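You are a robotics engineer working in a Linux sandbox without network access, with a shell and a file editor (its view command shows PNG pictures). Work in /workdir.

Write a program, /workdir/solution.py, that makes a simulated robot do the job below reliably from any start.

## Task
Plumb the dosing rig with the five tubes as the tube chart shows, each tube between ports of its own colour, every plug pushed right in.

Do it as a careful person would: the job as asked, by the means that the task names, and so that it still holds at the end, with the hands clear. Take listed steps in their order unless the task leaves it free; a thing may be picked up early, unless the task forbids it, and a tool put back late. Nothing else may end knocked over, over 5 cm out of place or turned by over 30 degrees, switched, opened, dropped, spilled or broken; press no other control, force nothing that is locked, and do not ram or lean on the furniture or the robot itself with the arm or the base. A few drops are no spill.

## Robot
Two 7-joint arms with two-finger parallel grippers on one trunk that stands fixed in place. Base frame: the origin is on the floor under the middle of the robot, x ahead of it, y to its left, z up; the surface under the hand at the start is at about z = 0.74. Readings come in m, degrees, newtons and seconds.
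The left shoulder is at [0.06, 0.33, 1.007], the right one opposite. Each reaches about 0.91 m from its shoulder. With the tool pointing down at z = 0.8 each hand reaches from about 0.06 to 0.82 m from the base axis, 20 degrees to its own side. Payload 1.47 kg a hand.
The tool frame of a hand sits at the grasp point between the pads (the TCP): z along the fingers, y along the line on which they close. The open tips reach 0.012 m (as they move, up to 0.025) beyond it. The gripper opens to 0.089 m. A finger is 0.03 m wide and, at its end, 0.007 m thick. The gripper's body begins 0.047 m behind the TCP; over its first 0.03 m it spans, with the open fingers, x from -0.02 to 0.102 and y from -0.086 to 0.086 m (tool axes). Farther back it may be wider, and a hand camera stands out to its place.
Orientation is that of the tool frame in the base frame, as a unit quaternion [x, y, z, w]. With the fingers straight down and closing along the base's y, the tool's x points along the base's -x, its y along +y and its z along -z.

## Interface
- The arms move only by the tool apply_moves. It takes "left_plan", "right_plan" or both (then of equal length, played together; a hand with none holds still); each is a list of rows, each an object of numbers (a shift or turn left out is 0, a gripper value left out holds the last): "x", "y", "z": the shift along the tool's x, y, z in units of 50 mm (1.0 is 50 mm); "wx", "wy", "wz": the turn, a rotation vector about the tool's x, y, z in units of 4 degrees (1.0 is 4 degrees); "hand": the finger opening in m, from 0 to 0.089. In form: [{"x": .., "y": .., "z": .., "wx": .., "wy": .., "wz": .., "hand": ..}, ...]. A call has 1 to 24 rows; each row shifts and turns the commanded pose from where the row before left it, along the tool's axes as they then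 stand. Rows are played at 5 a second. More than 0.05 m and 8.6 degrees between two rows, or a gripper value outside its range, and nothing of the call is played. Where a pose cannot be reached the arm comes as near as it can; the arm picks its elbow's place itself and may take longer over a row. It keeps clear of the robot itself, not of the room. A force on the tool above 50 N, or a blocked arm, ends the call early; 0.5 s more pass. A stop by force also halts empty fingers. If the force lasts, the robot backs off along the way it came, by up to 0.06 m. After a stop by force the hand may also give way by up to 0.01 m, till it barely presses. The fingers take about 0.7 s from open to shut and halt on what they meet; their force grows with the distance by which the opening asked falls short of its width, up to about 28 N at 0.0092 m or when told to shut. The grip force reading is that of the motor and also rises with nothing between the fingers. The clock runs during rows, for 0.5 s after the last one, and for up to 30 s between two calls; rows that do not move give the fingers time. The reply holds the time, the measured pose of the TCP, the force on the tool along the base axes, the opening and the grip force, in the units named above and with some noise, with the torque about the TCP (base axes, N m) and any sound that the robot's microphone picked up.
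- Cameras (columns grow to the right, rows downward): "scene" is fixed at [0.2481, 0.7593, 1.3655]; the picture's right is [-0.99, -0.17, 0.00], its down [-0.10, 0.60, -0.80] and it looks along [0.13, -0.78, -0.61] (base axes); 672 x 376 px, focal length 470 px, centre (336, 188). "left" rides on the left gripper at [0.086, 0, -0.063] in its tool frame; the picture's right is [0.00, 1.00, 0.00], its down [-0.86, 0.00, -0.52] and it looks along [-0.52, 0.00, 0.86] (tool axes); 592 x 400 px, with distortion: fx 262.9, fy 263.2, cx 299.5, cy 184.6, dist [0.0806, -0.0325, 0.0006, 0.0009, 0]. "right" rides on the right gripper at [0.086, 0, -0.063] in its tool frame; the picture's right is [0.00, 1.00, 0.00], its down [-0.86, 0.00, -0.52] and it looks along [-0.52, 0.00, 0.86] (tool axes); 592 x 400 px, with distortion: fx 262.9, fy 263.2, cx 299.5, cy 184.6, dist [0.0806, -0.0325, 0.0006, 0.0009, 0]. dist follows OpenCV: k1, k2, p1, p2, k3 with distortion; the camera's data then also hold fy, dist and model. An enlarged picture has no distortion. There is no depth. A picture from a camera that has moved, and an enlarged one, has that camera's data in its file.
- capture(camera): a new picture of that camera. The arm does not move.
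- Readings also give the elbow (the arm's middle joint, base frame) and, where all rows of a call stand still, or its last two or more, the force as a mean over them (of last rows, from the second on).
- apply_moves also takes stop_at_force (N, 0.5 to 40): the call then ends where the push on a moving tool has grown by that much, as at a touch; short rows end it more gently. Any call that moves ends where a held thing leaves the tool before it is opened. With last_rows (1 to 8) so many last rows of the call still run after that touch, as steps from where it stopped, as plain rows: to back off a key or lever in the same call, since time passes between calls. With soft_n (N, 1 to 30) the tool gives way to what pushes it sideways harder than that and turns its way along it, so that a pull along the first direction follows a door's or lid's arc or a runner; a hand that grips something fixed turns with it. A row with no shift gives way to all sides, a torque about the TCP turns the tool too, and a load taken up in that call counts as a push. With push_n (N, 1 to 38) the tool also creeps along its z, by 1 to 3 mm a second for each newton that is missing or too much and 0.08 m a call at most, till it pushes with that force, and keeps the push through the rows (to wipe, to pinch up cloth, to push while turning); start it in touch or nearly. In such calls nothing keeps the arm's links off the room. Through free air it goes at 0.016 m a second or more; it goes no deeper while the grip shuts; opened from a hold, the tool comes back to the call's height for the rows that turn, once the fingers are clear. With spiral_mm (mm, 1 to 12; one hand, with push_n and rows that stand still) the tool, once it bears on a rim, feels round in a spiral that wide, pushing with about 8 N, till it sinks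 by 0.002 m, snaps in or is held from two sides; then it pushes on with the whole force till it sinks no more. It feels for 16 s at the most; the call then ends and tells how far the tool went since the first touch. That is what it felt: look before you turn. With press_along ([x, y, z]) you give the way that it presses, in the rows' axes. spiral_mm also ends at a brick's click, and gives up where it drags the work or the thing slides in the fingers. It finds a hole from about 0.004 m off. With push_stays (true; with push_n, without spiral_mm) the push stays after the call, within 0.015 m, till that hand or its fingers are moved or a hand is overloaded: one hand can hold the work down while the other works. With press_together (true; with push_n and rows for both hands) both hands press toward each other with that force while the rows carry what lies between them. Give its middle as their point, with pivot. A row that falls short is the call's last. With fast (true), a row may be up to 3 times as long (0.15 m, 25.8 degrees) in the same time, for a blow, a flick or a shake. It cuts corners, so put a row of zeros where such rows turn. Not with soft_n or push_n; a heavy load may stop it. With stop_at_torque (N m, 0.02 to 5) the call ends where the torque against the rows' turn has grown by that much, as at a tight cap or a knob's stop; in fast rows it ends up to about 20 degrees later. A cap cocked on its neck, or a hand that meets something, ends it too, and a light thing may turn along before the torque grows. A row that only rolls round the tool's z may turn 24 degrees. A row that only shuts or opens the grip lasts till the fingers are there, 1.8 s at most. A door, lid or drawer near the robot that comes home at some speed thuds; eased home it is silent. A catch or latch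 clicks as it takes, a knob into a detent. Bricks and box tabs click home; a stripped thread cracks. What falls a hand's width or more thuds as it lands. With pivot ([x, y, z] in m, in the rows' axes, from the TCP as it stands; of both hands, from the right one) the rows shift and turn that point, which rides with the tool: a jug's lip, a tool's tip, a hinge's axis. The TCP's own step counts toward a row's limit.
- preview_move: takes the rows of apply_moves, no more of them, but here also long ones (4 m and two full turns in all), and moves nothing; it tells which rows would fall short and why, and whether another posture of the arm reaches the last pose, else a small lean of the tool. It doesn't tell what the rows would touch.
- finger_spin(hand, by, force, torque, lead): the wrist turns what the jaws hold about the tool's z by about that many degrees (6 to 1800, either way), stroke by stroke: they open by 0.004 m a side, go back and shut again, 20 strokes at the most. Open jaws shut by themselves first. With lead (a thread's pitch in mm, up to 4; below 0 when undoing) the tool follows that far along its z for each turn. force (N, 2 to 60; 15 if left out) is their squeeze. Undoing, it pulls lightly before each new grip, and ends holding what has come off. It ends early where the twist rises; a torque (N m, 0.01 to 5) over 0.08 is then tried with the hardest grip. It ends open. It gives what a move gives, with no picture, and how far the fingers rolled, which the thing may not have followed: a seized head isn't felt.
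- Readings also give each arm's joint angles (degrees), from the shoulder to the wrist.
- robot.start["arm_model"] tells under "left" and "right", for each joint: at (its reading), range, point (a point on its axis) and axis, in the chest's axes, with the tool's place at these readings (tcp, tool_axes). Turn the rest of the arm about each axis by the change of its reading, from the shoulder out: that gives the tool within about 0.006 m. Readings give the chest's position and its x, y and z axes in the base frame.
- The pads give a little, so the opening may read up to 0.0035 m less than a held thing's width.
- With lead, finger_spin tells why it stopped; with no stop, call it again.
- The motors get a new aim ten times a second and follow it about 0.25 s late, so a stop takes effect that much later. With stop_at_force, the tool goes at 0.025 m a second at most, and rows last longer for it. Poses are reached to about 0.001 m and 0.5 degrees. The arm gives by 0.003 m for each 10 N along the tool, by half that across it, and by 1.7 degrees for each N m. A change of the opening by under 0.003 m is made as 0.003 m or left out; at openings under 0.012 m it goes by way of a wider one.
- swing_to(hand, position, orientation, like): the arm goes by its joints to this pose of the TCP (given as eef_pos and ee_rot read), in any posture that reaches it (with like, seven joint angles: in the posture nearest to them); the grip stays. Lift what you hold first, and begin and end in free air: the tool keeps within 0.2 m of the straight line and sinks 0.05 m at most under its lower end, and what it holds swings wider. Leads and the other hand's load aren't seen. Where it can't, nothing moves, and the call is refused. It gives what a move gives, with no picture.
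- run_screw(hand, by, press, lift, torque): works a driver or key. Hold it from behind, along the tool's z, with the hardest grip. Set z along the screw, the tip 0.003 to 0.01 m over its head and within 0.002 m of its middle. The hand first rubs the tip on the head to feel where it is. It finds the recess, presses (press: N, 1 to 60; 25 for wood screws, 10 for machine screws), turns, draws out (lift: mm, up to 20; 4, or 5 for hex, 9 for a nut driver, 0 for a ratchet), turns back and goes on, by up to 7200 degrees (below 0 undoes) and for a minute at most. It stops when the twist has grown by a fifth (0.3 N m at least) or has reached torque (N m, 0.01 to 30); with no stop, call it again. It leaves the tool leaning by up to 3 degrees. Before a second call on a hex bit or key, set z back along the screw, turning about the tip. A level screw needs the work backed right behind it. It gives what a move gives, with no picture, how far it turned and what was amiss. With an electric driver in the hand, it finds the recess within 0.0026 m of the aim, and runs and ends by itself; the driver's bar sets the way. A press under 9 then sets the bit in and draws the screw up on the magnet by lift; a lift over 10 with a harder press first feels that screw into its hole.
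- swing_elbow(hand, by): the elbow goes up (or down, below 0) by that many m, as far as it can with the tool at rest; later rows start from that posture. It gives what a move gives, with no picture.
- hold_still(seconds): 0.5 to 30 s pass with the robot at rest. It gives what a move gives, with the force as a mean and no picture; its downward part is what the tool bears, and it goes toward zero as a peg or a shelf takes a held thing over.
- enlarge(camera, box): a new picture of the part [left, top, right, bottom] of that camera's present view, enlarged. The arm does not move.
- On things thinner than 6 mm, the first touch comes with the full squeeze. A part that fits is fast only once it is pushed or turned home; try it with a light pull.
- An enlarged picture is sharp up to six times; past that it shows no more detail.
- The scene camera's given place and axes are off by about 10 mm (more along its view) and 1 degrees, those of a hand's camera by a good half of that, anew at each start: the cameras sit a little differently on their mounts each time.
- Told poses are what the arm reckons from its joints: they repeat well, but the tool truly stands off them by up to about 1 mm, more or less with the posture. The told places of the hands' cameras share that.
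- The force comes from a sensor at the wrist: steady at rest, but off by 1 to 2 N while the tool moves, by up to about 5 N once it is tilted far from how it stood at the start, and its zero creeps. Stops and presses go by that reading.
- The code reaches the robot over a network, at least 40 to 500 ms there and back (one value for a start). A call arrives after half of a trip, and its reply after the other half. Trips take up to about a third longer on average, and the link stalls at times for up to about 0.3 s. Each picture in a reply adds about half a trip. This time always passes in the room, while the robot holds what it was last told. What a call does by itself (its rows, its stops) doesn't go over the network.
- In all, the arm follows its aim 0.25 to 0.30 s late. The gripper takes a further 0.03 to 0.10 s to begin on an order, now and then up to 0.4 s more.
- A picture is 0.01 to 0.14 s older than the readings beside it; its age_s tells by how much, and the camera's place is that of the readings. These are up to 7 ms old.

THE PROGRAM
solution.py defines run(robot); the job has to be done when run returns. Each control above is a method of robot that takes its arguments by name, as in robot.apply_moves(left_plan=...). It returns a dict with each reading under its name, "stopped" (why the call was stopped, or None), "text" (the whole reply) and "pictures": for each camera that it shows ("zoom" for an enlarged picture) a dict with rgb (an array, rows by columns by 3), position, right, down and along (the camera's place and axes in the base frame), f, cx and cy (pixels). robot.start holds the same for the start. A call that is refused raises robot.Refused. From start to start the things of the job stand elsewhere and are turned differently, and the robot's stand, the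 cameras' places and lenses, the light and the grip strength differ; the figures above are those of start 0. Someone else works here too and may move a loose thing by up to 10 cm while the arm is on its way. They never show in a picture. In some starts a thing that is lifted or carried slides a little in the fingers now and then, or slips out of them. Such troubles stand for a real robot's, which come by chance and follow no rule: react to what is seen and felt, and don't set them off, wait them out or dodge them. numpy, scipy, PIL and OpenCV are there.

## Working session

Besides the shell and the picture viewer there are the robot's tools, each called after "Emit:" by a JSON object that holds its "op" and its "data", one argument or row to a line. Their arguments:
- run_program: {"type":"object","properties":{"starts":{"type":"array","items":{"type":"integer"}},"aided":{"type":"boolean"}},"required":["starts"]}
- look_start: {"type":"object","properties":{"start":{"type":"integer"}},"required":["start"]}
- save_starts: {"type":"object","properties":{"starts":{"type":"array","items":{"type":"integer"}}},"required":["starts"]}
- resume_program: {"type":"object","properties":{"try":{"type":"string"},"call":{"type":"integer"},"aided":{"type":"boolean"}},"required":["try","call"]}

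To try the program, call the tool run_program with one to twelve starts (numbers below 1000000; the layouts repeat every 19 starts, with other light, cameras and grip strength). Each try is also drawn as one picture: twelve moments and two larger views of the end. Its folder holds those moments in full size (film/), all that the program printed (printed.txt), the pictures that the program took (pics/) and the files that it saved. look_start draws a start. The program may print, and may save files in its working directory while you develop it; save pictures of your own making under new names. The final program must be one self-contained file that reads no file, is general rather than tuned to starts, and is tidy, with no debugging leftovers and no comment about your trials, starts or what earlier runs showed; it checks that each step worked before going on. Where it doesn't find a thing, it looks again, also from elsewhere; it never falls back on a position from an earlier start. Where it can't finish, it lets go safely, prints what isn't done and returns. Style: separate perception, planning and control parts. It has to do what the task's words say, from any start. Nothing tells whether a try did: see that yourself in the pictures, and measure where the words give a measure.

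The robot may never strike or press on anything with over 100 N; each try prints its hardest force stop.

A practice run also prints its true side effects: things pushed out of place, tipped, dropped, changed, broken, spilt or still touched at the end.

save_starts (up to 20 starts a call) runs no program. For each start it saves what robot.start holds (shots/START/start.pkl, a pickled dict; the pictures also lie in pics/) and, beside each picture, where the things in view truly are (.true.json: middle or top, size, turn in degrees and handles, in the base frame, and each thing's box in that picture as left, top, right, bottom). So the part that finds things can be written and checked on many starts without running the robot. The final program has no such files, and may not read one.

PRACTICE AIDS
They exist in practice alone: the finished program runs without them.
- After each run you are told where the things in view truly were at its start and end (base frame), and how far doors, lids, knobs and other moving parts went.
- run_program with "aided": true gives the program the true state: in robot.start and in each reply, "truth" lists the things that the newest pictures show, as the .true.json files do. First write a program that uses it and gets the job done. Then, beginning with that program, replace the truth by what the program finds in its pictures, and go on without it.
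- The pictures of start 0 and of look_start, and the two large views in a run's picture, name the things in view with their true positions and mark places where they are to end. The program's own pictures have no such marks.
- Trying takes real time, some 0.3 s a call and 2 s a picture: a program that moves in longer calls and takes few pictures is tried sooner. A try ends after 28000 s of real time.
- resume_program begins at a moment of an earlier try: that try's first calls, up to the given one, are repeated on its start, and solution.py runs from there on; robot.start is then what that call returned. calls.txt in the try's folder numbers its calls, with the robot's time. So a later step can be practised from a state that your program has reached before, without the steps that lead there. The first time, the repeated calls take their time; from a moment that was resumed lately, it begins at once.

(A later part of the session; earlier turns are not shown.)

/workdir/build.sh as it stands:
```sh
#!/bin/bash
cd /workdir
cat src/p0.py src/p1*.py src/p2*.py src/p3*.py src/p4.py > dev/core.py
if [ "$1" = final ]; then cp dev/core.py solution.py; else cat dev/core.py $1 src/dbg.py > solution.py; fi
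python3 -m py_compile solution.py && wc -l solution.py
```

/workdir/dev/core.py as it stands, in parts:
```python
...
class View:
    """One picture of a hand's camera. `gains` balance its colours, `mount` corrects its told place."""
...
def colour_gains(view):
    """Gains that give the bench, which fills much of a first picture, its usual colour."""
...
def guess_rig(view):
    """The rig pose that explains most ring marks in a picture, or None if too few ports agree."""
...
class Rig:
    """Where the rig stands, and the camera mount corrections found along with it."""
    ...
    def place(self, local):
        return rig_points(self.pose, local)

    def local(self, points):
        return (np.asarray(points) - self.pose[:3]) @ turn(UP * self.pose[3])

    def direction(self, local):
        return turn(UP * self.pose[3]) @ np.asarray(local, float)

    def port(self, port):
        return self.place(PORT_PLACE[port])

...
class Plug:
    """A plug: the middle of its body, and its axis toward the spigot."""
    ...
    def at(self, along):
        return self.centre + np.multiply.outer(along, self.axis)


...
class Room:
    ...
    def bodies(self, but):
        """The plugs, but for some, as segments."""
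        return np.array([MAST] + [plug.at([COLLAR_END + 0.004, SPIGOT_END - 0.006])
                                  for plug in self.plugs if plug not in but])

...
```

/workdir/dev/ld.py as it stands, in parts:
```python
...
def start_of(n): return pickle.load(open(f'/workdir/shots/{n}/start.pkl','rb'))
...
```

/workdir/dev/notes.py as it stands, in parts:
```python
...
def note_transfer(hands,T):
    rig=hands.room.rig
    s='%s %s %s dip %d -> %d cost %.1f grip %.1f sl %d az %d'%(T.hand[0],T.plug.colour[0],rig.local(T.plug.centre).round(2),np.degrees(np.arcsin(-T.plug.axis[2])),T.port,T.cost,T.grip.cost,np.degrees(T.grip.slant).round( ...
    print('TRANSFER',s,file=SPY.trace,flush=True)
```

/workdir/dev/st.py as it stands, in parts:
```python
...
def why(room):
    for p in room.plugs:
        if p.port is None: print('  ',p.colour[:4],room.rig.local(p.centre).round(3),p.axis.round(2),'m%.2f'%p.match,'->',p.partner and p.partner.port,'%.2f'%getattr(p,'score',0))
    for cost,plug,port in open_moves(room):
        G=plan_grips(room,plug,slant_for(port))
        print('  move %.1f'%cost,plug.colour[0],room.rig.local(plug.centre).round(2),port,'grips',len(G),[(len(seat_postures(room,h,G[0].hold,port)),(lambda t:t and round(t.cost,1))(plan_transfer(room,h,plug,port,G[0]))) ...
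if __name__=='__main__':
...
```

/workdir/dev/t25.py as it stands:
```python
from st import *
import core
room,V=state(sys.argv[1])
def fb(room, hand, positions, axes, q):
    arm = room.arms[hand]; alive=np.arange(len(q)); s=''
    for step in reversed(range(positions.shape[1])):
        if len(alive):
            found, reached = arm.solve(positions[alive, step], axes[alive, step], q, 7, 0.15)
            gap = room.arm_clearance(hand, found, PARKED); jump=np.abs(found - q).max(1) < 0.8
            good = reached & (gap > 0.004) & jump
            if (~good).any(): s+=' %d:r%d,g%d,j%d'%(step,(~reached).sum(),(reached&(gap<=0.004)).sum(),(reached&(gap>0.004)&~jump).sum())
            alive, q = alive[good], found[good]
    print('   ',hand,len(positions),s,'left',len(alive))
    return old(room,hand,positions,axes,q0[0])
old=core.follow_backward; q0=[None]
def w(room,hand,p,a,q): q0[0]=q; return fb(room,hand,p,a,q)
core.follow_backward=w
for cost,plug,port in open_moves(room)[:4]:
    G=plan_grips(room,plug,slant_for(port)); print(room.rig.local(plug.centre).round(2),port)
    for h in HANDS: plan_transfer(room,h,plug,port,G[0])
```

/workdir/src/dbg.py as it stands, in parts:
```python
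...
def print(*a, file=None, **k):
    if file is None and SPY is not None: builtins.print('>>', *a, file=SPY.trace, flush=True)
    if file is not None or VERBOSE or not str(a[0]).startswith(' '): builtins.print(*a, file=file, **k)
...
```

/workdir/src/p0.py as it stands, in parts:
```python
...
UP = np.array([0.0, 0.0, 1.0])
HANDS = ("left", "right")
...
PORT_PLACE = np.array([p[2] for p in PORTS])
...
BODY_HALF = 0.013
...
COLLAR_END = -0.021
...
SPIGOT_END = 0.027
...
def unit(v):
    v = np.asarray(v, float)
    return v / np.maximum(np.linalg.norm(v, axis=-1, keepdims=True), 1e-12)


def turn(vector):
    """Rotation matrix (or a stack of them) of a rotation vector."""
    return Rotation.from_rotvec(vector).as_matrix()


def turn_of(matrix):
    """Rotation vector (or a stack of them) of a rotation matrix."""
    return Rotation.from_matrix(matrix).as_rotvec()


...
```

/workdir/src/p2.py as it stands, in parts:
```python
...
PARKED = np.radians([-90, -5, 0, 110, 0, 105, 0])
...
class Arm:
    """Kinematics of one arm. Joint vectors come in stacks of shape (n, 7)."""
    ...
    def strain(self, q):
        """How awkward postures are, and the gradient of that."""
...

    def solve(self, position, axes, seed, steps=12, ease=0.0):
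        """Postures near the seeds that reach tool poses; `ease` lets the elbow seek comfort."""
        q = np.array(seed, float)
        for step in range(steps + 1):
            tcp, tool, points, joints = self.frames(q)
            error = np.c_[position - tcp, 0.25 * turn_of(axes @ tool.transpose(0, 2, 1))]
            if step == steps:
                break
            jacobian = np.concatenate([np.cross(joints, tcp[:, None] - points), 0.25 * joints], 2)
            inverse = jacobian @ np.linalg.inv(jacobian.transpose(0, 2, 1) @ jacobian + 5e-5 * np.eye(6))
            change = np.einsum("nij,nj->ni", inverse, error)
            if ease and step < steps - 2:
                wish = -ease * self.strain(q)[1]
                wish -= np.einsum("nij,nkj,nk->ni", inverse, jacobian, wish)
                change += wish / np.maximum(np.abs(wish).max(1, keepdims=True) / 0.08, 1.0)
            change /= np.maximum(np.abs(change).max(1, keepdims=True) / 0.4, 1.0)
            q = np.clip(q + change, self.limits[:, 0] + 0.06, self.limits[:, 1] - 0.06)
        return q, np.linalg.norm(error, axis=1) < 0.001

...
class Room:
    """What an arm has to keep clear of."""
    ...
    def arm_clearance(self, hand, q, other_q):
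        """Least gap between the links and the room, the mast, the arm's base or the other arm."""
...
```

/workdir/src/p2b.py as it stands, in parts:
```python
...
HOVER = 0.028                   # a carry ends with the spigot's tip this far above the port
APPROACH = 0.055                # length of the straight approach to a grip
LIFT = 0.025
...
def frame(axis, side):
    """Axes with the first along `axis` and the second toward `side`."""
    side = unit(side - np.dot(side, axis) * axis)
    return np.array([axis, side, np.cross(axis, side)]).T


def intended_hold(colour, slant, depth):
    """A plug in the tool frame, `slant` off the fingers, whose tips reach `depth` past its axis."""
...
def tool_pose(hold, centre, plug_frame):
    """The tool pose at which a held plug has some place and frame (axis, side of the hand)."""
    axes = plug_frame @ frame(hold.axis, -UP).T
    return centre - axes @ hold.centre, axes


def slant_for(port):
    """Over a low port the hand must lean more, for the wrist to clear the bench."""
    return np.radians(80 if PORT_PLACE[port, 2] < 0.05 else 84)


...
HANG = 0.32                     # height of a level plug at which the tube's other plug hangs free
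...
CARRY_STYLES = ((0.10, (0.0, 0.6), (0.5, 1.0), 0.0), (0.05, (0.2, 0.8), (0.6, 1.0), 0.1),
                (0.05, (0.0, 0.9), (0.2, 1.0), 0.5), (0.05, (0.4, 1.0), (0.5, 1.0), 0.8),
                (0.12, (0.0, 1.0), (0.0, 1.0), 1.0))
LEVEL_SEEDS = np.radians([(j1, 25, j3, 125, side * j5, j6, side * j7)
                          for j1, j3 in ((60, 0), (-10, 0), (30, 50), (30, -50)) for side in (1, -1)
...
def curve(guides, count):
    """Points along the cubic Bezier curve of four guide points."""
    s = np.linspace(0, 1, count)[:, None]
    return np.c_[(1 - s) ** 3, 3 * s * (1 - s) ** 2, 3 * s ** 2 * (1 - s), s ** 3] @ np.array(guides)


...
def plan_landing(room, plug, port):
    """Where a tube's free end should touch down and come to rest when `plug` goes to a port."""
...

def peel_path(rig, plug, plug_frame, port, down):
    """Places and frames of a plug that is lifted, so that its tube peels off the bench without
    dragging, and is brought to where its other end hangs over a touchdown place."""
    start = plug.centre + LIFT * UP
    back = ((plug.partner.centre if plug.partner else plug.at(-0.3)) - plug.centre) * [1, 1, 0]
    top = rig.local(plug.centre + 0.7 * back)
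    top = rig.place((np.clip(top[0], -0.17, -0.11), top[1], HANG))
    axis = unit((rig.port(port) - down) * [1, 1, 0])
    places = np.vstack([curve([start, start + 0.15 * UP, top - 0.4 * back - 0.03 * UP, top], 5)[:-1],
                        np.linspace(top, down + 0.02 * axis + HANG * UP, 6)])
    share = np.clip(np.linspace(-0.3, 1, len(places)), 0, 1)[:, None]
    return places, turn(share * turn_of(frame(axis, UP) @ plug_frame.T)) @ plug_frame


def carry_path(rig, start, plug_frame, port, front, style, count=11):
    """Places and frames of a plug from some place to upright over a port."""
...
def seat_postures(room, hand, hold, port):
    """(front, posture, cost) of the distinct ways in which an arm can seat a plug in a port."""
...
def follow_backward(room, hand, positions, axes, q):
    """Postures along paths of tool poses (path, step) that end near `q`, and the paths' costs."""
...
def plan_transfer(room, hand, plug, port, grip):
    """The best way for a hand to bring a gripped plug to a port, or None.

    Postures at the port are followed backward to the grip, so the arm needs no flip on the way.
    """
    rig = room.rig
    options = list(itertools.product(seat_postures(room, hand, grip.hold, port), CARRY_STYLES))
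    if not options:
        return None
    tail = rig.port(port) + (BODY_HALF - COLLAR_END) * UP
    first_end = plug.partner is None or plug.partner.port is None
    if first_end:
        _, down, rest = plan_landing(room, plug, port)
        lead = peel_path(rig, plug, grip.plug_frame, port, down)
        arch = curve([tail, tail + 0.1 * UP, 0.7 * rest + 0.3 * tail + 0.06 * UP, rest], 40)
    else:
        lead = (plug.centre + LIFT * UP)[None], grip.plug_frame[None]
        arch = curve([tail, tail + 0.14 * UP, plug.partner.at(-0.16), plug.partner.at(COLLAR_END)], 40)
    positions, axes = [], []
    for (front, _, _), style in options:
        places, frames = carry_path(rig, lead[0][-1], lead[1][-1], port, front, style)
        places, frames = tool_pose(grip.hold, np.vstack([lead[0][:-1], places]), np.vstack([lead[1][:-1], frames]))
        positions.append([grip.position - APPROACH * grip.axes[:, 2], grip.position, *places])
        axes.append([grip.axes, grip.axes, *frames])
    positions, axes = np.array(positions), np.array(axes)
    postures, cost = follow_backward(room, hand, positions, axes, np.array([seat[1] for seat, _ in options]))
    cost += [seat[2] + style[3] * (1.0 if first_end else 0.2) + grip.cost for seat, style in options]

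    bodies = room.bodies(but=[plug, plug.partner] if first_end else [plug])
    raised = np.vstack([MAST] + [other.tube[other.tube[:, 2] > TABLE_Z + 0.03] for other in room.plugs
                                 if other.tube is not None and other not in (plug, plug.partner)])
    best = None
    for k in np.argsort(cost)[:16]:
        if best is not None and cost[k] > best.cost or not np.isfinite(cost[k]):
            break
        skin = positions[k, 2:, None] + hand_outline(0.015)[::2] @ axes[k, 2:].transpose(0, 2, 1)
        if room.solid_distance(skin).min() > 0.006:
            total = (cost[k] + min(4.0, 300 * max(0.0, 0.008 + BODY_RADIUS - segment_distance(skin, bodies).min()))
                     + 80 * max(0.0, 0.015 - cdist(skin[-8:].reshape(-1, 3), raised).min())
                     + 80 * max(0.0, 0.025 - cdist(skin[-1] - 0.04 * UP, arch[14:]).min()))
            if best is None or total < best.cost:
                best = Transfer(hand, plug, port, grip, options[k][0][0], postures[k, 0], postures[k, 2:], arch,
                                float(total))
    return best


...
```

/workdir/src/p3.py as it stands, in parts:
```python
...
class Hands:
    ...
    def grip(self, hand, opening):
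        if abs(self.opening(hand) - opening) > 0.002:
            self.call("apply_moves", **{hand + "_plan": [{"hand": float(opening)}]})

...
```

View /workdir/dev/v.png

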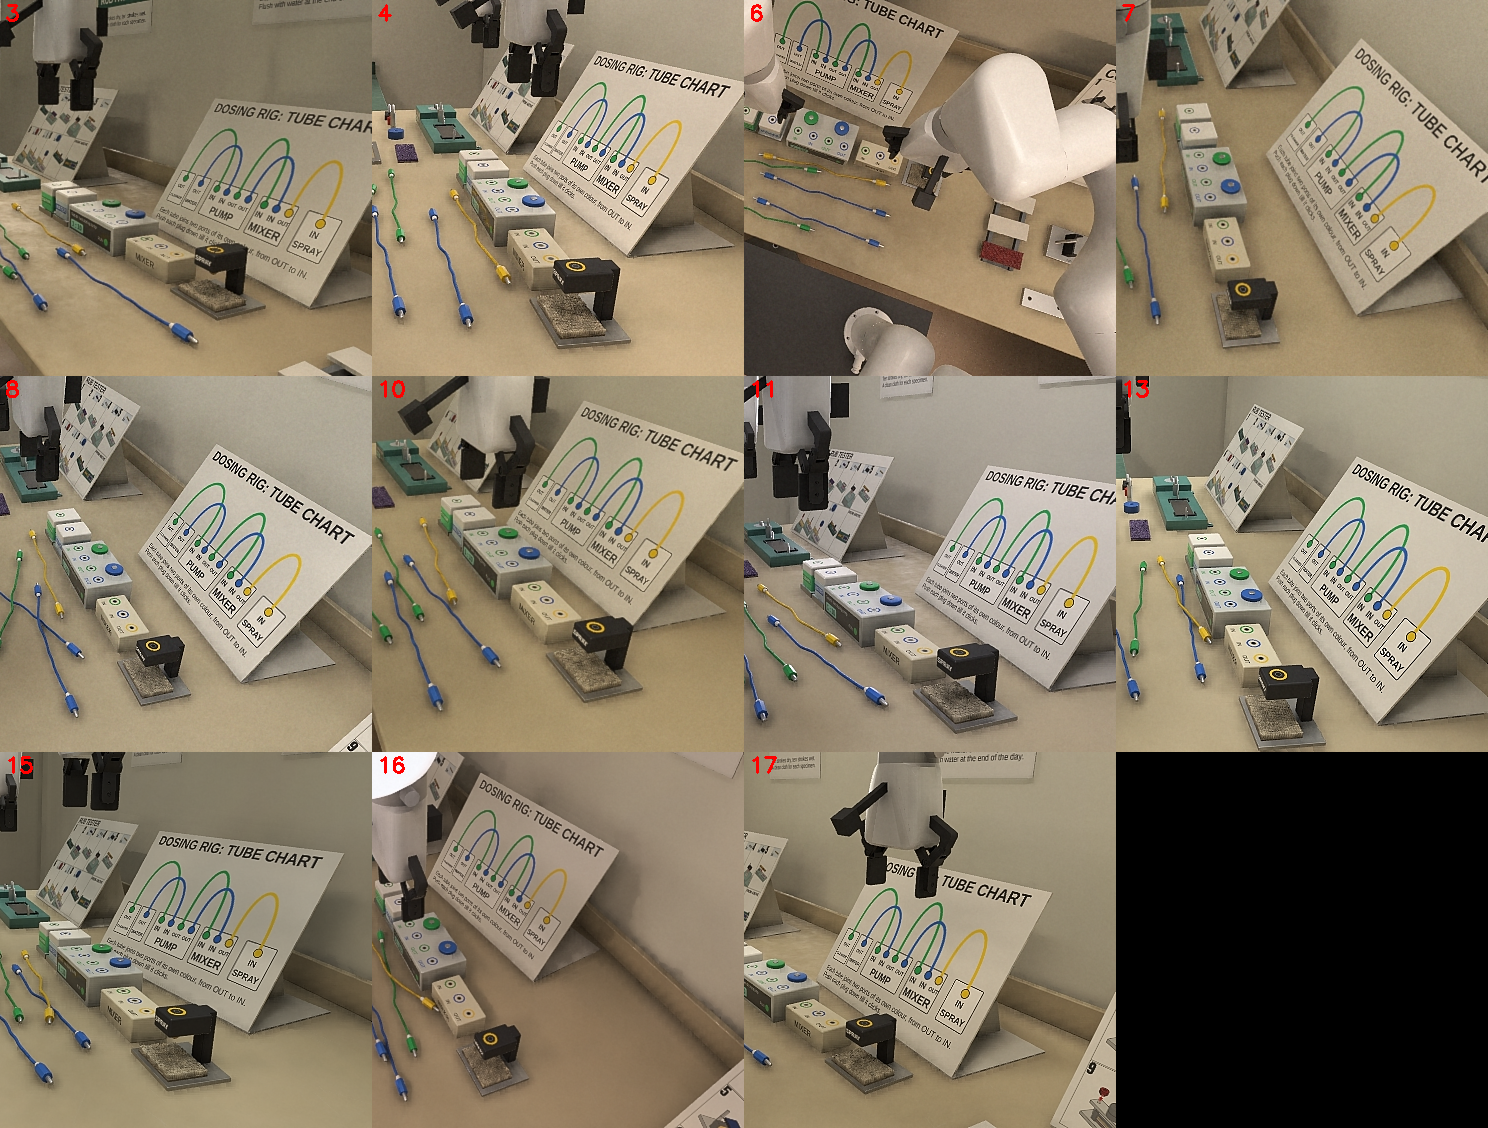

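```bash
cd /workdir && python3 - <<'E'
import re
s=open('src/p2b.py').read()
s=s.replace('''LEVEL_SEEDS = np''','''# How far a hanging tube is turned from the line of the ports toward its touchdown place, and a
# cost: the less it is turned, the easier for the arm, but the closer its other end comes to the rig.
SKEWS = ((1.0, 0.0), (0.65, 0.8), (0.3, 2.2), (0.0, 4.0))
LEVEL_SEEDS = np''')
s=s.replace('''def peel_path(rig, plug, plug_frame, port, down):''','''def peel_path(rig, plug, plug_frame, port, down, skew):''')
s=s.replace('''    axis = unit((rig.port(port) - down) * [1, 1, 0])
''','''    axis = unit(rig.direction((rig.local(rig.port(port)) - rig.local(down)) * [skew, 1, 0]))
''')
old=s[s.index('    options = list(itertools.product(seat_postures'):s.index('    bodies = room.bodies(but=[plug, plug.partner] if first_end')]
new='''    tail = rig.port(port) + (BODY_HALF - COLLAR_END) * UP
    first_end = plug.partner is None or plug.partner.port is None
    if first_end:
        _, down, rest = plan_landing(room, plug, port)
        leads = [(*peel_path(rig, plug, grip.plug_frame, port, down, skew), cost) for skew, cost in SKEWS]
        arch = curve([tail, tail + 0.1 * UP, 0.7 * rest + 0.3 * tail + 0.06 * UP, rest], 40)
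    else:
        leads = [((plug.centre + LIFT * UP)[None], grip.plug_frame[None], 0.0)]
        arch = curve([tail, tail + 0.14 * UP, plug.partner.at(-0.16), plug.partner.at(COLLAR_END)], 40)
    options = list(itertools.product(seat_postures(room, hand, grip.hold, port), CARRY_STYLES, leads))
    if not options:
        return None
    positions, axes = [], []
    for (front, _, _), style, lead in options:
        places, frames = carry_path(rig, lead[0][-1], lead[1][-1], port, front, style)
        places, frames = tool_pose(grip.hold, np.vstack([lead[0][:-1], places]), np.vstack([lead[1][:-1], frames]))
        positions.append([grip.position - APPROACH * grip.axes[:, 2], grip.position, *places])
        axes.append([grip.axes, grip.axes, *frames])
    positions, axes = np.array(positions), np.array(axes)
    postures, cost = follow_backward(room, hand, positions, axes, np.array([option[0][1] for option in options]))
    cost += [seat[2] + style[3] * (1.0 if first_end else 0.2) + lead[2] + grip.cost for seat, style, lead in options]

'''
s=s.replace(old,new)
s=s.replace('''                                float(total))
    return best''','''                                float(total))
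                best.info = options[k][2][2], CARRY_STYLES.index(options[k][1])
    return best''')
open('src/p2b.py','w').write(s)
s=open('dev/notes.py').read()
s=s.replace("print('TRANSFER',s,","print('TRANSFER',s,T.info,")
open('dev/notes.py','w').write(s)
s=open('dev/st.py').read()
s=s.replace("round(t.cost,1))","(round(t.cost,1),t.info))")
open('dev/st.py','w').write(s)
E
./build.sh dev/notes.py && cd dev && time python3 st.py 023_start0 023_start1 023_start3 023_start5 023_start7 023_start10 023_start14
```

```text
1830 solution.py
023_start0 [0.4775 0.0954 0.74   0.0019]
   yell [-0.078 -0.078  0.008] [ 0.04 -1.    0.03] m0.65 -> None 0.56
   yell [-0.096  0.229  0.01 ] [-0.06  0.98  0.21] m0.61 -> None 0.56
  move 2.0 y [-0.08 -0.08  0.01] 8 grips 1 [(6, None), (11, None)]
  move 0.4 y [-0.08 -0.08  0.01] 9 grips 1 [(7, None), (24, None)]
  move 0.6 y [-0.1   0.23  0.01] 8 grips 1 [(6, None), (11, None)]
  move 2.1 y [-0.1   0.23  0.01] 9 grips 1 [(7, None), (24, (7.8, (4.0, 0)))]
023_start1 [ 0.5278 -0.0553  0.74   -0.002 ]
   gree [-0.247 -0.125  0.01 ] [-0.1  -0.98  0.15] m0.58 -> None 0.19
   gree [-0.214  0.182  0.008] [0.12 0.99 0.08] m0.57 -> None 0.19
   blue [-0.2    0.056  0.008] [-0.1   0.99  0.01] m0.56 -> None 0.28
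   blue [-0.179 -0.252  0.008] [ 0.07 -0.99  0.09] m0.52 -> None 0.28
  move 2.1 g [-0.25 -0.13  0.01] 0 grips 1 [(22, (5.6, (4.0, 0))), (10, (5.5, (4.0, 2)))]
  move 0.5 g [-0.25 -0.13  0.01] 2 grips 1 [(8, (4.1, (0.8, 4))), (9, None)]
  move 0.3 g [-0.21  0.18  0.01] 0 grips 1 [(22, (3.7, (2.2, 0))), (10, (2.8, (0.8, 3)))]
  move 2.0 g [-0.21  0.18  0.01] 2 grips 1 [(8, None), (9, None)]
  move 0.5 b [-0.2   0.06  0.01] 5 grips 1 [(8, None), (18, (14.5, (4.0, 3)))]
  move 2.1 b [-0.2   0.06  0.01] 7 grips 1 [(4, None), (11, (7.3, (4.0, 0)))]
  move 2.0 b [-0.18 -0.25  0.01] 5 grips 1 [(8, None), (18, None)]
  move 0.4 b [-0.18 -0.25  0.01] 7 grips 1 [(4, (4.8, (2.2, 3))), (11, (5.1, (2.2, 0)))]
023_start3 [0.6282 0.046  0.74   0.001 ]
   yell [-0.079 -0.044  0.008] [-0.01 -1.    0.03] m0.59 -> None 0.47
   yell [-0.076  0.265  0.008] [0.02 1.   0.07] m0.59 -> None 0.47
  move 2.0 y [-0.08 -0.04  0.01] 8 grips 1 [(6, None), (9, None)]
  move 0.5 y [-0.08 -0.04  0.01] 9 grips 1 [(9, (3.2, (0.8, 2))), (24, None)]
  move 0.5 y [-0.08  0.26  0.01] 8 grips 1 [(6, None), (9, None)]
  move 2.0 y [-0.08  0.26  0.01] 9 grips 1 [(9, None), (24, None)]
023_start5 [0.6281 0.0457 0.74   0.001 ]
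   yell [-0.068 -0.152  0.008] [ 0.04 -1.    0.05] m0.59 -> None 0.48
   yell [-0.09   0.155  0.008] [-0.07  0.99  0.08] m0.57 -> None 0.48
  move 2.0 y [-0.07 -0.15  0.01] 8 grips 1 [(6, None), (9, None)]
  move 0.4 y [-0.07 -0.15  0.01] 9 grips 1 [(9, (2.7, (0.8, 2))), (24, None)]
  move 0.6 y [-0.09  0.16  0.01] 8 grips 1 [(6, None), (9, (5.4, (0.8, 4)))]
  move 2.1 y [-0.09  0.16  0.01] 9 grips 1 [(9, (6.3, (4.0, 2))), (24, (6.6, (4.0, 2)))]
023_start7 [ 0.5788 -0.0045  0.74   -0.0018]
   yell [-0.084 -0.016  0.008] [-0.12 -0.99  0.03] m0.64 -> None 0.48
   yell [-0.049  0.291  0.008] [0.1  0.99 0.01] m0.45 -> None 0.48
  move 2.1 y [-0.08 -0.02  0.01] 8 grips 1 [(7, None), (13, None)]
  move 0.6 y [-0.08 -0.02  0.01] 9 grips 1 [(8, (4.3, (2.2, 2))), (24, None)]
  move 0.4 y [-0.05  0.29  0.01] 8 grips 1 [(7, None), (13, None)]
  move 2.0 y [-0.05  0.29  0.01] 9 grips 1 [(8, None), (24, None)]
023_start10 [0.5773 0.0947 0.74   0.0012]
   yell [-0.061  0.245  0.008] [0.24 0.97 0.05] m0.64 -> None 0.54
   yell [-0.082 -0.059  0.008] [ 0.13 -0.99  0.05] m0.62 -> None 0.54
  move 0.3 y [-0.06  0.24  0.01] 8 grips 0 
  move 1.9 y [-0.06  0.24  0.01] 9 grips 0 
  move 1.9 y [-0.08 -0.06  0.01] 8 grips 1 [(7, None), (10, None)]
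  move 0.4 y [-0.08 -0.06  0.01] 9 grips 1 [(11, (2.3, (0.8, 2))), (24, None)]
023_start14 [ 0.5273 -0.0045  0.74    0.0048]
   gree [-0.259 -0.099  0.008] [-0.09 -0.99  0.07] m0.71 -> None 0.51
   gree [-0.166 -0.049  0.008] [-0.11 -0.99  0.07] m0.66 -> None 0.50
   gree [-0.232  0.208  0.008] [0.11 0.99 0.07] m0.63 -> None 0.51
   gree [-0.132  0.257  0.009] [0.14 0.98 0.11] m0.61 -> None 0.50
  move 2.1 g [-0.26 -0.1   0.01] 0 grips 1 [(22, (6.2, (4.0, 0))), (8, (5.5, (4.0, 2)))]
  move 1.3 g [-0.26 -0.1   0.01] 2 grips 1 [(9, (5.5, (2.2, 4))), (10, None)]
  move 2.1 g [-0.26 -0.1   0.01] 4 grips 1 [(15, None), (16, (6.4, (4.0, 4)))]
  move 0.6 g [-0.26 -0.1   0.01] 6 grips 1 [(5, (3.0, (0.8, 3))), (11, (4.1, (2.2, 0)))]
  move 2.2 g [-0.17 -0.05  0.01] 0 grips 1 [(22, (6.1, (4.0, 0))), (8, None)]
  move 0.5 g [-0.17 -0.05  0.01] 2 grips 1 [(9, (5.5, (2.2, 4))), (10, None)]
  move 2.2 g [-0.17 -0.05  0.01] 4 grips 1 [(15, None), (16, None)]
  move 0.6 g [-0.17 -0.05  0.01] 6 grips 1 [(5, (2.9, (0.8, 3))), (11, None)]
  move 0.4 g [-0.23  0.21  0.01] 0 grips 1 [(22, (4.6, (2.2, 0))), (8, (4.1, (2.2, 3)))]
  move 2.9 g [-0.23  0.21  0.01] 2 grips 1 [(9, None), (10, None)]
  move 0.3 g [-0.23  0.21  0.01] 4 grips 1 [(15, None), (16, (4.1, (0.8, 4)))]
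  move 1.9 g [-0.23  0.21  0.01] 6 grips 1 [(5, None), (11, None)]
  move 0.3 g [-0.13  0.26  0.01] 0 grips 1 [(22, (4.3, (2.2, 0))), (8, (4.0, (2.2, 3)))]
  move 2.0 g [-0.13  0.26  0.01] 2 grips 1 [(9, None), (10, None)]
  move 0.3 g [-0.13  0.26  0.01] 4 grips 1 [(15, None), (16, (4.1, (0.8, 4)))]
  move 1.9 g [-0.13  0.26  0.01] 6 grips 1 [(5, (10.9, (4.0, 3))), (11, None)]
real	0m50.739s
user	0m50.513s
sys	0m0.311s
```

```bash
cd /workdir/dev && python3 t25.py 023_start0; python3 t25.py 023_start7;  python3 t25.py 023_start1
```

```text
[-0.08 -0.08  0.01] 8
    left 120  20:r4,g15,j0 19:r6,g7,j0 18:r4,g2,j5 17:r1,g1,j14 16:r0,g0,j4 15:r1,g0,j12 14:r0,g0,j7 13:r10,g0,j1 12:r11,g0,j1 11:r14,g0,j0 left 0
    right 220  20:r11,g0,j4 19:r35,g20,j0 18:r43,g14,j0 17:r32,g7,j0 16:r24,g0,j0 15:r20,g1,j1 14:r1,g0,j0 13:r2,g0,j0 12:r3,g0,j0 10:r2,g0,j0 left 0
[-0.08 -0.08  0.01] 9
    left 140  21:r40,g0,j0 20:r8,g10,j0 19:r21,g21,j0 18:r16,g7,j0 17:r0,g6,j0 16:r5,g1,j0 15:r3,g0,j0 14:r1,g0,j0 13:r1,g0,j0 left 0
    right 480  21:r20,g40,j0 20:r31,g25,j1 19:r69,g52,j6 18:r63,g14,j8 17:r31,g11,j11 16:r13,g4,j7 15:r5,g3,j3 14:r1,g1,j3 13:r4,g0,j3 12:r3,g0,j2 11:r37,g0,j0 6:r9,g0,j0 left 0
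[-0.1   0.23  0.01] 8
    left 120  20:r4,g16,j0 19:r6,g6,j0 18:r4,g2,j5 17:r1,g1,j14 16:r0,g0,j4 15:r1,g0,j12 14:r0,g0,j7 13:r10,g0,j1 12:r12,g0,j0 11:r14,g0,j0 left 0
    right 220  20:r11,g0,j4 19:r35,g20,j0 18:r44,g14,j0 17:r32,g7,j0 16:r23,g0,j0 15:r20,g1,j1 14:r1,g0,j0 13:r2,g0,j0 12:r3,g0,j0 5:r0,g0,j2 left 0
[-0.1   0.23  0.01] 9
    left 140  21:r40,g0,j0 20:r8,g10,j0 19:r21,g21,j0 18:r16,g7,j0 17:r0,g6,j0 16:r5,g1,j0 15:r4,g0,j0 13:r1,g0,j0 left 0
    right 480  21:r20,g40,j0 20:r32,g27,j1 19:r67,g56,j6 18:r63,g14,j8 17:r27,g12,j11 16:r12,g4,j6 15:r5,g3,j4 14:r1,g1,j2 13:r4,g0,j3 12:r4,g0,j2 11:r36,g0,j0 5:r1,g0,j0 left 8
[-0.08 -0.02  0.01] 8
    left 140  20:r11,g10,j0 19:r8,g6,j0 18:r12,g5,j9 17:r7,g1,j13 16:r0,g0,j3 15:r5,g0,j14 14:r11,g0,j2 13:r18,g0,j1 12:r4,g0,j0 left 0
    right 260  21:r80,g0,j0 20:r20,g0,j0 19:r19,g17,j0 18:r33,g4,j0 17:r20,g1,j0 16:r17,g0,j3 15:r15,g0,j0 14:r3,g0,j2 13:r2,g0,j0 10:r2,g0,j0 9:r10,g0,j0 8:r0,g0,j11 6:r1,g0,j0 left 0
[-0.08 -0.02  0.01] 9
    left 160  21:r40,g0,j0 20:r22,g8,j0 19:r27,g9,j0 18:r22,g9,j0 17:r1,g7,j0 16:r0,g1,j0 15:r5,g0,j0 13:r1,g0,j0 left 8
    right 480  20:r61,g22,j0 19:r59,g42,j1 18:r50,g20,j1 17:r45,g7,j4 16:r26,g3,j11 15:r12,g1,j15 14:r2,g2,j5 13:r1,g4,j3 12:r9,g0,j3 11:r38,g0,j0 7:r33,g0,j0 left 0
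[-0.05  0.29  0.01] 8
    left 140  20:r11,g11,j0 19:r8,g6,j1 18:r12,g5,j8 17:r6,g1,j13 16:r0,g0,j4 15:r4,g0,j15 14:r11,g0,j2 13:r17,g0,j1 12:r4,g0,j0 left 0
    right 260  21:r80,g0,j0 20:r20,g0,j0 19:r19,g17,j0 18:r33,g4,j0 17:r20,g1,j0 16:r17,g0,j3 15:r15,g0,j0 14:r3,g0,j2 13:r2,g0,j0 7:r3,g0,j0 6:r0,g0,j20 2:r1,g0,j0 left 0
[-0.05  0.29  0.01] 9
    left 160  21:r40,g0,j0 20:r22,g8,j0 19:r27,g9,j0 18:r22,g9,j0 17:r1,g7,j0 16:r0,g1,j0 15:r5,g0,j0 13:r1,g0,j0 9:r8,g0,j0 left 0
    right 480  20:r61,g22,j0 19:r58,g42,j1 18:r53,g20,j1 17:r44,g7,j4 16:r25,g3,j11 15:r12,g1,j15 14:r2,g2,j5 13:r1,g4,j3 12:r9,g0,j3 11:r38,g0,j0 6:r17,g0,j0 5:r16,g0,j0 left 0
[-0.25 -0.13  0.01] 0
    left 440  20:r74,g23,j0 19:r46,g44,j0 18:r48,g13,j2 17:r35,g12,j14 16:r21,g6,j11 15:r9,g2,j10 14:r0,g1,j13 13:r11,g0,j4 12:r10,g0,j0 11:r18,g0,j0 5:r4,g0,j0 left 9
    right 200  21:r20,g20,j0 20:r23,g4,j0 19:r28,g17,j0 18:r32,g5,j0 17:r5,g3,j0 16:r11,g0,j0 15:r8,g0,j0 14:r3,g0,j0 13:r1,g0,j0 10:r3,g0,j0 9:r6,g0,j0 left 11
[-0.25 -0.13  0.01] 2
    left 160  20:r11,g0,j0 19:r27,g2,j0 18:r41,g2,j0 17:r22,g3,j0 16:r23,g1,j0 15:r14,g0,j0 14:r4,g0,j0 13:r1,g0,j0 12:r1,g0,j0 left 8
    right 180  21:r20,g0,j0 20:r33,g8,j0 19:r19,g8,j0 18:r15,g2,j3 17:r10,g2,j9 16:r1,g0,j4 15:r4,g0,j18 14:r0,g0,j3 13:r0,g0,j2 11:r19,g0,j0 left 0
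[-0.21  0.18  0.01] 0
    left 440  20:r74,g23,j0 19:r46,g44,j0 18:r48,g13,j2 17:r35,g13,j14 16:r21,g5,j11 15:r9,g3,j10 14:r1,g1,j13 13:r11,g0,j4 12:r11,g0,j0 11:r16,g0,j0 left 12
    right 200  21:r20,g20,j0 20:r23,g4,j0 19:r29,g17,j0 18:r31,g5,j0 17:r5,g3,j0 16:r11,g0,j0 15:r8,g0,j0 14:r3,g0,j0 13:r1,g0,j0 left 20
[-0.21  0.18  0.01] 2
    left 160  20:r11,g0,j0 19:r27,g2,j0 18:r41,g2,j0 17:r22,g3,j0 16:r23,g1,j0 15:r14,g0,j0 14:r4,g0,j0 13:r1,g0,j0 12:r1,g0,j0 9:r4,g0,j0 8:r4,g0,j0 left 0
    right 180  21:r20,g0,j0 20:r33,g8,j0 19:r19,g8,j0 18:r15,g3,j3 17:r10,g1,j9 16:r1,g0,j4 15:r4,g0,j18 14:r0,g0,j3 13:r0,g0,j1 11:r20,g0,j0 left 0
```

```bash
cd /workdir/dev && cat > t31.py <<'E'
from ld import *
st=start_of(0); print(st['arm_model']['left']['range'])
for n in range(19):
    s=start_of(n); print(n,np.round(s['chest position'],3),np.round(s['chest axes'][0],3),end=' | ')
    V=[View(s['pictures'][h],h,0.0887) for h in HANDS]
    for v in V: v.gains=np.float32(colour_gains(v))
    g=[guess_rig(v) for v in V]; print([None if x is None else x[[0,1,3]].round(3) for x in g])
E
python3 t31.py
```

```text
[[-175.0, 175.0], [-116.0, 118.0], [-175.0, 175.0], [-3.0, 181.0], [-175.0, 175.0], [-95.0, 178.0], [-175.0, 175.0]]
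0 [ 0.    -0.     1.007] [1. 0. 0.] | [None, array([ 0.486,  0.109, -0.017])]
1 [0.    0.    1.007] [1. 0. 0.] | [None, None]
2 [ 0.    -0.     1.007] [1. 0. 0.] | [None, array([0.475, 0.095, 0.   ])]
3 [0.    0.    1.007] [1. 0. 0.] | [None, None]
4 [ 0.    -0.     1.007] [1. 0. 0.] | [None, array([0.476, 0.096, 0.   ])]
5 [0.    0.    1.007] [1. 0. 0.] | [None, None]
6 [0.    0.    1.007] [1. 0. 0.] | [None, array([ 0.482, -0.048,  0.   ])]
7 [0.    0.    1.007] [1. 0. 0.] | [None, None]
8 [0.    0.    1.007] [1. 0. 0.] | [None, array([0.525, 0.045, 0.017])]
9 [0.    0.    1.007] [1. 0. 0.] | [None, None]
10 [0.    0.    1.007] [1. 0. 0.] | [None, None]
11 [0.    0.    1.007] [1. 0. 0.] | [array([ 0.629,  0.086, -0.017]), None]
12 [ 0.    -0.     1.007] [1. 0. 0.] | [None, array([0.477, 0.145, 0.   ])]
13 [0.    0.    1.007] [1. 0. 0.] | [array([0.588, 0.092, 0.   ]), None]
14 [-0.    -0.     1.007] [1. 0. 0.] | [None, array([ 0.524, -0.008,  0.   ])]
15 [-0.    -0.     1.007] [1. 0. 0.] | [None, array([0.522, 0.035, 0.   ])]
16 [-0.    -0.     1.007] [1. 0. 0.] | [array([ 0.522, -0.01 ,  0.   ]), None]
17 [0.    0.    1.007] [1. 0. 0.] | [None, None]
18 [0.    0.    1.007] [1. 0. 0.] | [array([ 0.519, -0.01 ,  0.   ]), None]
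```

```bash
cd /workdir && cp src/p2b.py old/p2b_v2.py && cp src/p2.py old/p2_v2.py && python3 - <<'E'
s=open('src/p2.py').read()
old=s[s.index('    def solve(self'):s.index('            inverse = jacobian')]
new='''    def solve(self, position, axes, seed, steps=12, ease=0.0, loose=np.zeros((1, 3))):
        """Postures near the seeds that reach tool poses, but for any turn about the axes `loose`.

        With `ease` the arm uses the freedom that is left to seek comfort.
        """
        q = np.array(seed, float)
        weight = 0.25 * (np.eye(3) - loose[:, :, None] * loose[:, None])
        for step in range(steps + 1):
            tcp, tool, points, joints = self.frames(q)
            error = np.c_[position - tcp, (turn_of(axes @ tool.transpose(0, 2, 1))[:, None] @ weight)[:, 0]]
            if step == steps:
                break
            jacobian = np.concatenate([np.cross(joints, tcp[:, None] - points), joints @ weight], 2)
'''
s=s.replace(old,new)
open('src/p2.py','w').write(s)
E
./build.sh dev/notes.py; cat > dev/t32.py <<'E'
from ld import *
st=start_of(0); arms={h:Arm(st,h) for h in HANDS}
def carry_back(room,hand,hold,port,seats,down,skews,shapes,count=11):
    rig=room.rig; arm=room.arms[hand]
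    opts=list(itertools.product(seats,skews,shapes)); P=[];A=[]
    end=rig.port(port)+(SPIGOT_END+HOVER)*UP
    for (front,q,c),skew,(bulge,rise,tips) in opts:
        axis=unit(rig.direction((rig.local(rig.port(port))-rig.local(down))*[skew,1,0]))
        start=down+0.02*axis+HANG*UP; leave=rig.local(start); leave+=(0.0,0.5*(PORT_PLACE[port,1]-leave[1]),-0.06)
        P.append(curve([start,rig.place(leave),end+bulge*front+rise*UP,end],count))
        t=np.interp(np.linspace(0,1,count),tips,(0,np.pi/2))[:,None]
        A.append(np.cos(t)*axis-np.sin(t)*UP)
    P=np.array(P);A=np.array(A); q=np.array([o[0][1] for o in opts]); alive=np.arange(len(q)); cost=np.zeros(len(q)); s=''
    F=np.array([frame(-UP,o[0][0]) for o in opts])
    for step in reversed(range(count)):
        if not len(alive): break
        a=A[alive,step]; F=turn(np.cross(F[:,:,0],a))@F; F=turn(np.cross(F[:,:,0],a))@F
        pos,ax=tool_pose(hold,P[alive,step],F)
        found,reached=arm.solve(pos,ax,q,7,0.15,a*(a[:,2:]>-0.9))
        gap=room.arm_clearance(hand,found,PARKED); jump=np.abs(found-q).max(1)<0.8
        good=reached&(gap>0.004)&jump
        if (~good).any(): s+=' %d:r%d,g%d,j%d'%(step,(~reached).sum(),(reached&(gap<=0.004)).sum(),(reached&(gap>0.004)&~jump).sum())
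        cost[alive]+=0.05*(arm.strain(found)[0]+100*np.clip(0.025-gap,0,None)); cost[alive[~good]]=np.inf
        alive,q=alive[good],found[good]
        if len(alive): F=arm.frames(q)[1]@frame(hold.axis,-UP)
    return opts,cost,s
shapes=[(0.05,0.03,(0.5,1.0)),(0.0,0.06,(0.5,1.0)),(0.02,0.05,(0.2,1.0)),(0.08,0.03,(0.3,0.9))]
if __name__=='__main__':
  for x,y in ((0.478,0.145),(0.478,-0.055),(0.528,0.045),(0.628,0.145),(0.628,-0.055)):
    room=Room(arms); room.rig=Rig(np.array([x,y,0.74,0]),{}); print(x,y)
    for port in range(10):
        hold=intended_hold('green',slant_for(port),0.007); plug=Plug('green',np.zeros(3),UP)
        _,down,rest=plan_landing(room,plug,port); line='  %d'%port
        for h in HANDS:
            seats=seat_postures(room,h,hold,port)
            if not seats: line+='  '+h[0]+' -'; continue
            opts,cost,s=carry_back(room,h,hold,port,seats,down,(1.0,0.6),shapes)
            cost=(cost+[o[0][2] for o in opts]).reshape(len(seats),2,len(shapes))
            line+='  %s %2d %s %s'%(h[0],len(seats),np.isfinite(cost).sum((0,2)),cost.min(0).round(1).tolist())
        print(line)
E
cd dev; time python3 t32.py
```

```text
1834 solution.py
0.478 0.145
  0  l 24 [0 4] [[inf, inf, inf, inf], [inf, inf, 1.9, inf]]  r  4 [0 0] [[inf, inf, inf, inf], [inf, inf, inf, inf]]
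  1  l 24 [1 7] [[inf, inf, inf, 3.9], [3.4, 2.6, 3.4, 3.4]]  r  4 [0 0] [[inf, inf, inf, inf], [inf, inf, inf, inf]]
  2  l 16 [3 6] [[1.4, 1.4, inf, 1.4], [1.3, 1.3, 1.4, 1.3]]  r  7 [0 0] [[inf, inf, inf, inf], [inf, inf, inf, inf]]
  3  l 16 [4 6] [[1.3, 1.2, 1.3, 1.2], [1.2, 1.2, 1.3, 1.2]]  r  9 [0 0] [[inf, inf, inf, inf], [inf, inf, inf, inf]]
  4  l 20 [19 24] [[2.4, inf, 0.6, 0.8], [1.9, 1.8, 0.6, 0.7]]  r 14 [1 6] [[inf, 1.6, inf, inf], [1.6, 0.6, 0.7, inf]]
  5  l 19 [18 26] [[2.5, 1.9, 0.4, 0.5], [0.4, 0.4, 0.4, 0.5]]  r 16 [ 9 14] [[0.8, 0.7, 0.8, inf], [0.7, 0.7, 0.7, 0.7]]
  6  l  8 [ 8 10] [[1.0, 0.9, 1.0, 0.9], [0.9, 0.9, 0.9, 0.9]]  r  8 [8 8] [[0.6, 0.6, 0.6, 0.6], [0.6, 0.6, 0.6, 0.7]]
  7  l  9 [5 7] [[0.9, 0.9, 1.0, 0.9], [0.8, 0.8, 0.9, 0.8]]  r 12 [14 16] [[0.3, 0.3, 0.3, 0.4], [0.3, 0.3, 0.3, 0.4]]
  8  l  9 [14  0] [[0.4, 0.3, 0.3, 0.3], [inf, inf, inf, inf]]  r 14 [6 6] [[1.0, 1.0, 1.1, 1.0], [1.0, 0.9, 1.0, 0.9]]
  9  l  9 [0 3] [[inf, inf, inf, inf], [inf, 0.6, 1.9, 2.1]]  r 21 [19 22] [[2.6, 2.4, 0.7, 1.0], [2.2, 2.1, 0.7, 0.7]]
0.478 -0.055
  0  l 20 [13 18] [[3.6, inf, 0.8, 1.2], [2.9, 2.9, 0.7, 0.8]]  r  8 [0 2] [[inf, inf, inf, inf], [inf, inf, 1.9, 2.1]]
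  1  l 20 [21 27] [[2.2, 1.9, 0.4, 0.4], [0.4, 0.4, 0.4, 0.5]]  r 16 [ 9 14] [[0.8, 0.7, 0.8, inf], [0.7, 0.6, 0.7, 0.7]]
  2  l 12 [ 9 11] [[0.9, 0.9, 1.0, 0.9], [0.9, 0.8, 0.9, 0.9]]  r 13 [14 16] [[0.3, 0.3, 0.4, 0.4], [0.4, 0.4, 0.4, 0.4]]
  3  l 15 [12 12] [[0.8, 0.8, 0.9, 0.8], [0.8, 0.7, 0.8, 0.7]]  r 17 [16 20] [[0.4, 0.4, 0.4, 0.4], [0.4, 0.4, 0.4, 0.4]]
  4  l 16 [0 0] [[inf, inf, inf, inf], [inf, inf, inf, inf]]  r 20 [9 9] [[1.1, 1.1, 1.1, 1.1], [1.0, 1.0, 1.1, 1.0]]
  5  l 12 [0 0] [[inf, inf, inf, inf], [inf, inf, inf, inf]]  r 20 [6 7] [[1.2, 1.1, 1.2, 1.1], [1.1, 1.1, 1.2, 1.1]]
  6  l  1 [0 0] [[inf, inf, inf, inf], [inf, inf, inf, inf]]  r 11 [ 5 10] [[2.8, 2.7, 3.0, 2.8], [2.3, 2.1, 1.8, 2.4]]
  7  l  2 [0 0] [[inf, inf, inf, inf], [inf, inf, inf, inf]]  r 16 [0 2] [[inf, inf, inf, inf], [inf, inf, 1.0, inf]]
  8  l  5 [0 0] [[inf, inf, inf, inf], [inf, inf, inf, inf]]  r 16 [0 1] [[inf, inf, inf, inf], [inf, 2.5, inf, inf]]
  9  l  5 [0 0] [[inf, inf, inf, inf], [inf, inf, inf, inf]]  r 24 [ 2 10] [[inf, 2.1, inf, 1.7], [1.7, 1.6, 1.7, 1.7]]
0.528 0.045
  0  l 24 [ 2 11] [[inf, inf, 2.1, 2.4], [2.6, 2.5, 1.0, 2.5]]  r  9 [0 0] [[inf, inf, inf, inf], [inf, inf, inf, inf]]
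  1  l 24 [23 33] [[2.6, 1.7, 0.7, 1.8], [2.4, 1.8, 0.6, 0.7]]  r  9 [1 8] [[inf, 0.8, inf, inf], [0.5, 0.4, 0.5, 1.6]]
  2  l 14 [ 9 10] [[0.9, 0.9, 1.1, 1.1], [1.0, 1.0, 1.1, 1.0]]  r  9 [14  0] [[0.3, 0.3, 0.3, 0.3], [inf, inf, inf, inf]]
  3  l 15 [15 12] [[1.0, 1.0, 1.0, 0.9], [0.9, 0.9, 1.0, 0.9]]  r 14 [15  8] [[0.3, 0.3, 0.3, 0.3], [0.6, 0.6, 0.6, 0.6]]
  4  l 21 [19 22] [[0.3, 0.3, 0.3, 0.3], [0.3, 0.3, 0.3, 0.3]]  r 19 [18 23] [[0.8, 0.8, 0.8, 0.8], [0.7, 0.7, 0.8, 0.7]]
  5  l 20 [20 18] [[0.3, 0.3, 0.3, 0.3], [0.3, 0.3, 0.3, 0.3]]  r 21 [14 17] [[0.9, 0.9, 0.9, 0.9], [0.8, 0.8, 0.9, 0.8]]
  6  l  4 [11 13] [[0.8, 0.7, 0.8, 0.7], [0.6, 0.6, 0.7, 0.6]]  r 10 [16 14] [[1.2, 1.1, 1.0, 1.1], [1.0, 1.0, 1.0, 1.1]]
  7  l  6 [ 8 15] [[0.7, 0.7, 0.7, 0.7], [0.5, 0.5, 0.6, 0.5]]  r 13 [13 19] [[1.3, 1.3, 0.4, 0.5], [0.5, 0.4, 0.4, 0.5]]
  8  l  8 [0 0] [[inf, inf, inf, inf], [inf, inf, inf, inf]]  r 15 [6 2] [[0.9, 0.9, inf, 1.2], [inf, 1.2, inf, 1.2]]
  9  l 10 [0 1] [[inf, inf, inf, inf], [inf, inf, 1.7, inf]]  r 24 [10 14] [[1.5, 1.5, 1.2, 1.6], [1.9, 1.9, 0.9, 1.9]]
0.628 0.145
  0  l 23 [22 27] [[0.7, 0.7, 0.7, 0.8], [0.8, 0.8, 0.9, 0.9]]  r  7 [0 2] [[inf, inf, inf, inf], [inf, inf, 5.4, 5.3]]
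  1  l 21 [23 26] [[0.9, 0.9, 1.0, 1.0], [1.1, 1.1, 0.8, 1.2]]  r  6 [0 4] [[inf, inf, inf, inf], [inf, inf, 0.7, 0.6]]
  2  l 14 [17 22] [[0.5, 0.5, 0.5, 0.5], [0.5, 0.5, 0.6, 0.6]]  r  7 [14 16] [[0.2, 0.2, 0.2, 0.2], [0.3, 0.3, 0.3, 0.3]]
  3  l 16 [23 27] [[0.5, 0.5, 0.5, 0.6], [0.5, 0.5, 0.5, 0.6]]  r 10 [16 18] [[0.2, 0.2, 0.2, 0.2], [0.2, 0.2, 0.2, 0.2]]
  4  l 21 [26 29] [[1.4, 1.1, 0.5, 0.6], [0.5, 0.6, 0.5, 0.5]]  r 12 [17 26] [[0.6, 0.6, 0.6, 0.5], [0.4, 0.4, 0.4, 0.4]]
  5  l 19 [23 29] [[1.1, 1.1, 0.4, 0.4], [0.4, 0.4, 0.4, 0.4]]  r 12 [18 23] [[0.6, 0.6, 0.6, 0.5], [0.5, 0.4, 0.5, 0.4]]
  6  l  5 [16 17] [[0.7, 0.7, 0.8, 0.7], [0.6, 0.6, 0.7, 0.6]]  r  6 [10 12] [[1.4, 1.4, 0.6, 0.6], [0.6, 0.6, 0.6, 0.6]]
  7  l  7 [16 19] [[0.7, 0.7, 0.7, 0.6], [0.6, 0.6, 0.6, 0.5]]  r  9 [ 9 12] [[1.4, 1.4, 0.2, 0.3], [0.2, 0.2, 0.2, 0.2]]
  8  l  9 [12 17] [[0.7, 0.6, 0.2, 0.2], [0.2, 0.2, 0.2, 0.2]]  r  9 [13 16] [[0.7, 0.7, 0.7, 0.7], [0.7, 0.7, 0.7, 0.7]]
  9  l 12 [12 25] [[0.7, 0.6, 0.5, 0.5], [0.4, 0.3, 0.4, 0.3]]  r 23 [20 28] [[1.3, 1.3, 0.6, 1.2], [0.8, 1.2, 0.5, 0.5]]
0.628 -0.055
  0  l 22 [21 24] [[1.5, 1.7, 0.6, 1.5], [1.2, 1.2, 0.5, 0.5]]  r 10 [ 9 20] [[0.7, 0.6, 0.5, 0.5], [0.4, 0.3, 0.4, 0.3]]
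  1  l 17 [23 29] [[1.1, 1.1, 0.4, 0.4], [0.4, 0.4, 0.4, 0.4]]  r 13 [21 24] [[0.6, 0.5, 0.6, 0.5], [0.4, 0.4, 0.5, 0.4]]
  2  l  9 [19 20] [[0.7, 0.7, 0.7, 0.6], [0.6, 0.6, 0.6, 0.6]]  r 12 [17 20] [[1.4, 1.4, 0.3, 0.3], [0.2, 0.2, 0.2, 0.2]]
  3  l 10 [21 24] [[0.6, 0.6, 0.7, 0.6], [0.6, 0.5, 0.6, 0.5]]  r 13 [20 25] [[1.3, 1.3, 0.3, 0.3], [0.3, 0.3, 0.3, 0.3]]
  4  l 14 [23 19] [[0.2, 0.2, 0.2, 0.2], [0.2, 0.2, 0.2, 0.2]]  r 19 [21 24] [[0.7, 0.7, 0.7, 0.7], [0.7, 0.7, 0.7, 0.7]]
  5  l 12 [15 19] [[0.2, 0.2, 0.2, 0.2], [0.2, 0.2, 0.2, 0.2]]  r 21 [23 26] [[0.6, 0.6, 0.6, 0.7], [0.6, 0.6, 0.6, 0.7]]
  6  l  2 [6 8] [[1.8, 1.8, 0.6, 0.5], [0.4, 0.4, 0.4, 0.4]]  r  8 [ 9 13] [[1.4, 1.3, 1.2, 1.3], [1.1, 1.1, 1.3, 1.2]]
  7  l  3 [2 8] [[inf, inf, 0.8, 0.8], [0.4, 0.4, 0.3, 0.3]]  r 12 [13 14] [[1.1, 1.1, 1.1, 1.1], [0.9, 0.9, 0.6, 0.6]]
  8  l  5 [16  0] [[0.4, 0.3, 0.2, 0.2], [inf, inf, inf, inf]]  r 13 [13 20] [[0.7, 0.7, 0.7, 0.8], [0.8, 0.8, 0.8, 0.9]]
  9  l  7 [0 2] [[inf, inf, inf, inf], [inf, inf, 5.1, 4.9]]  r 24 [23 29] [[0.8, 0.7, 0.8, 0.9], [0.9, 0.9, 0.9, 1.0]]
real	0m26.349s
user	0m26.103s
sys	0m0.368s
```

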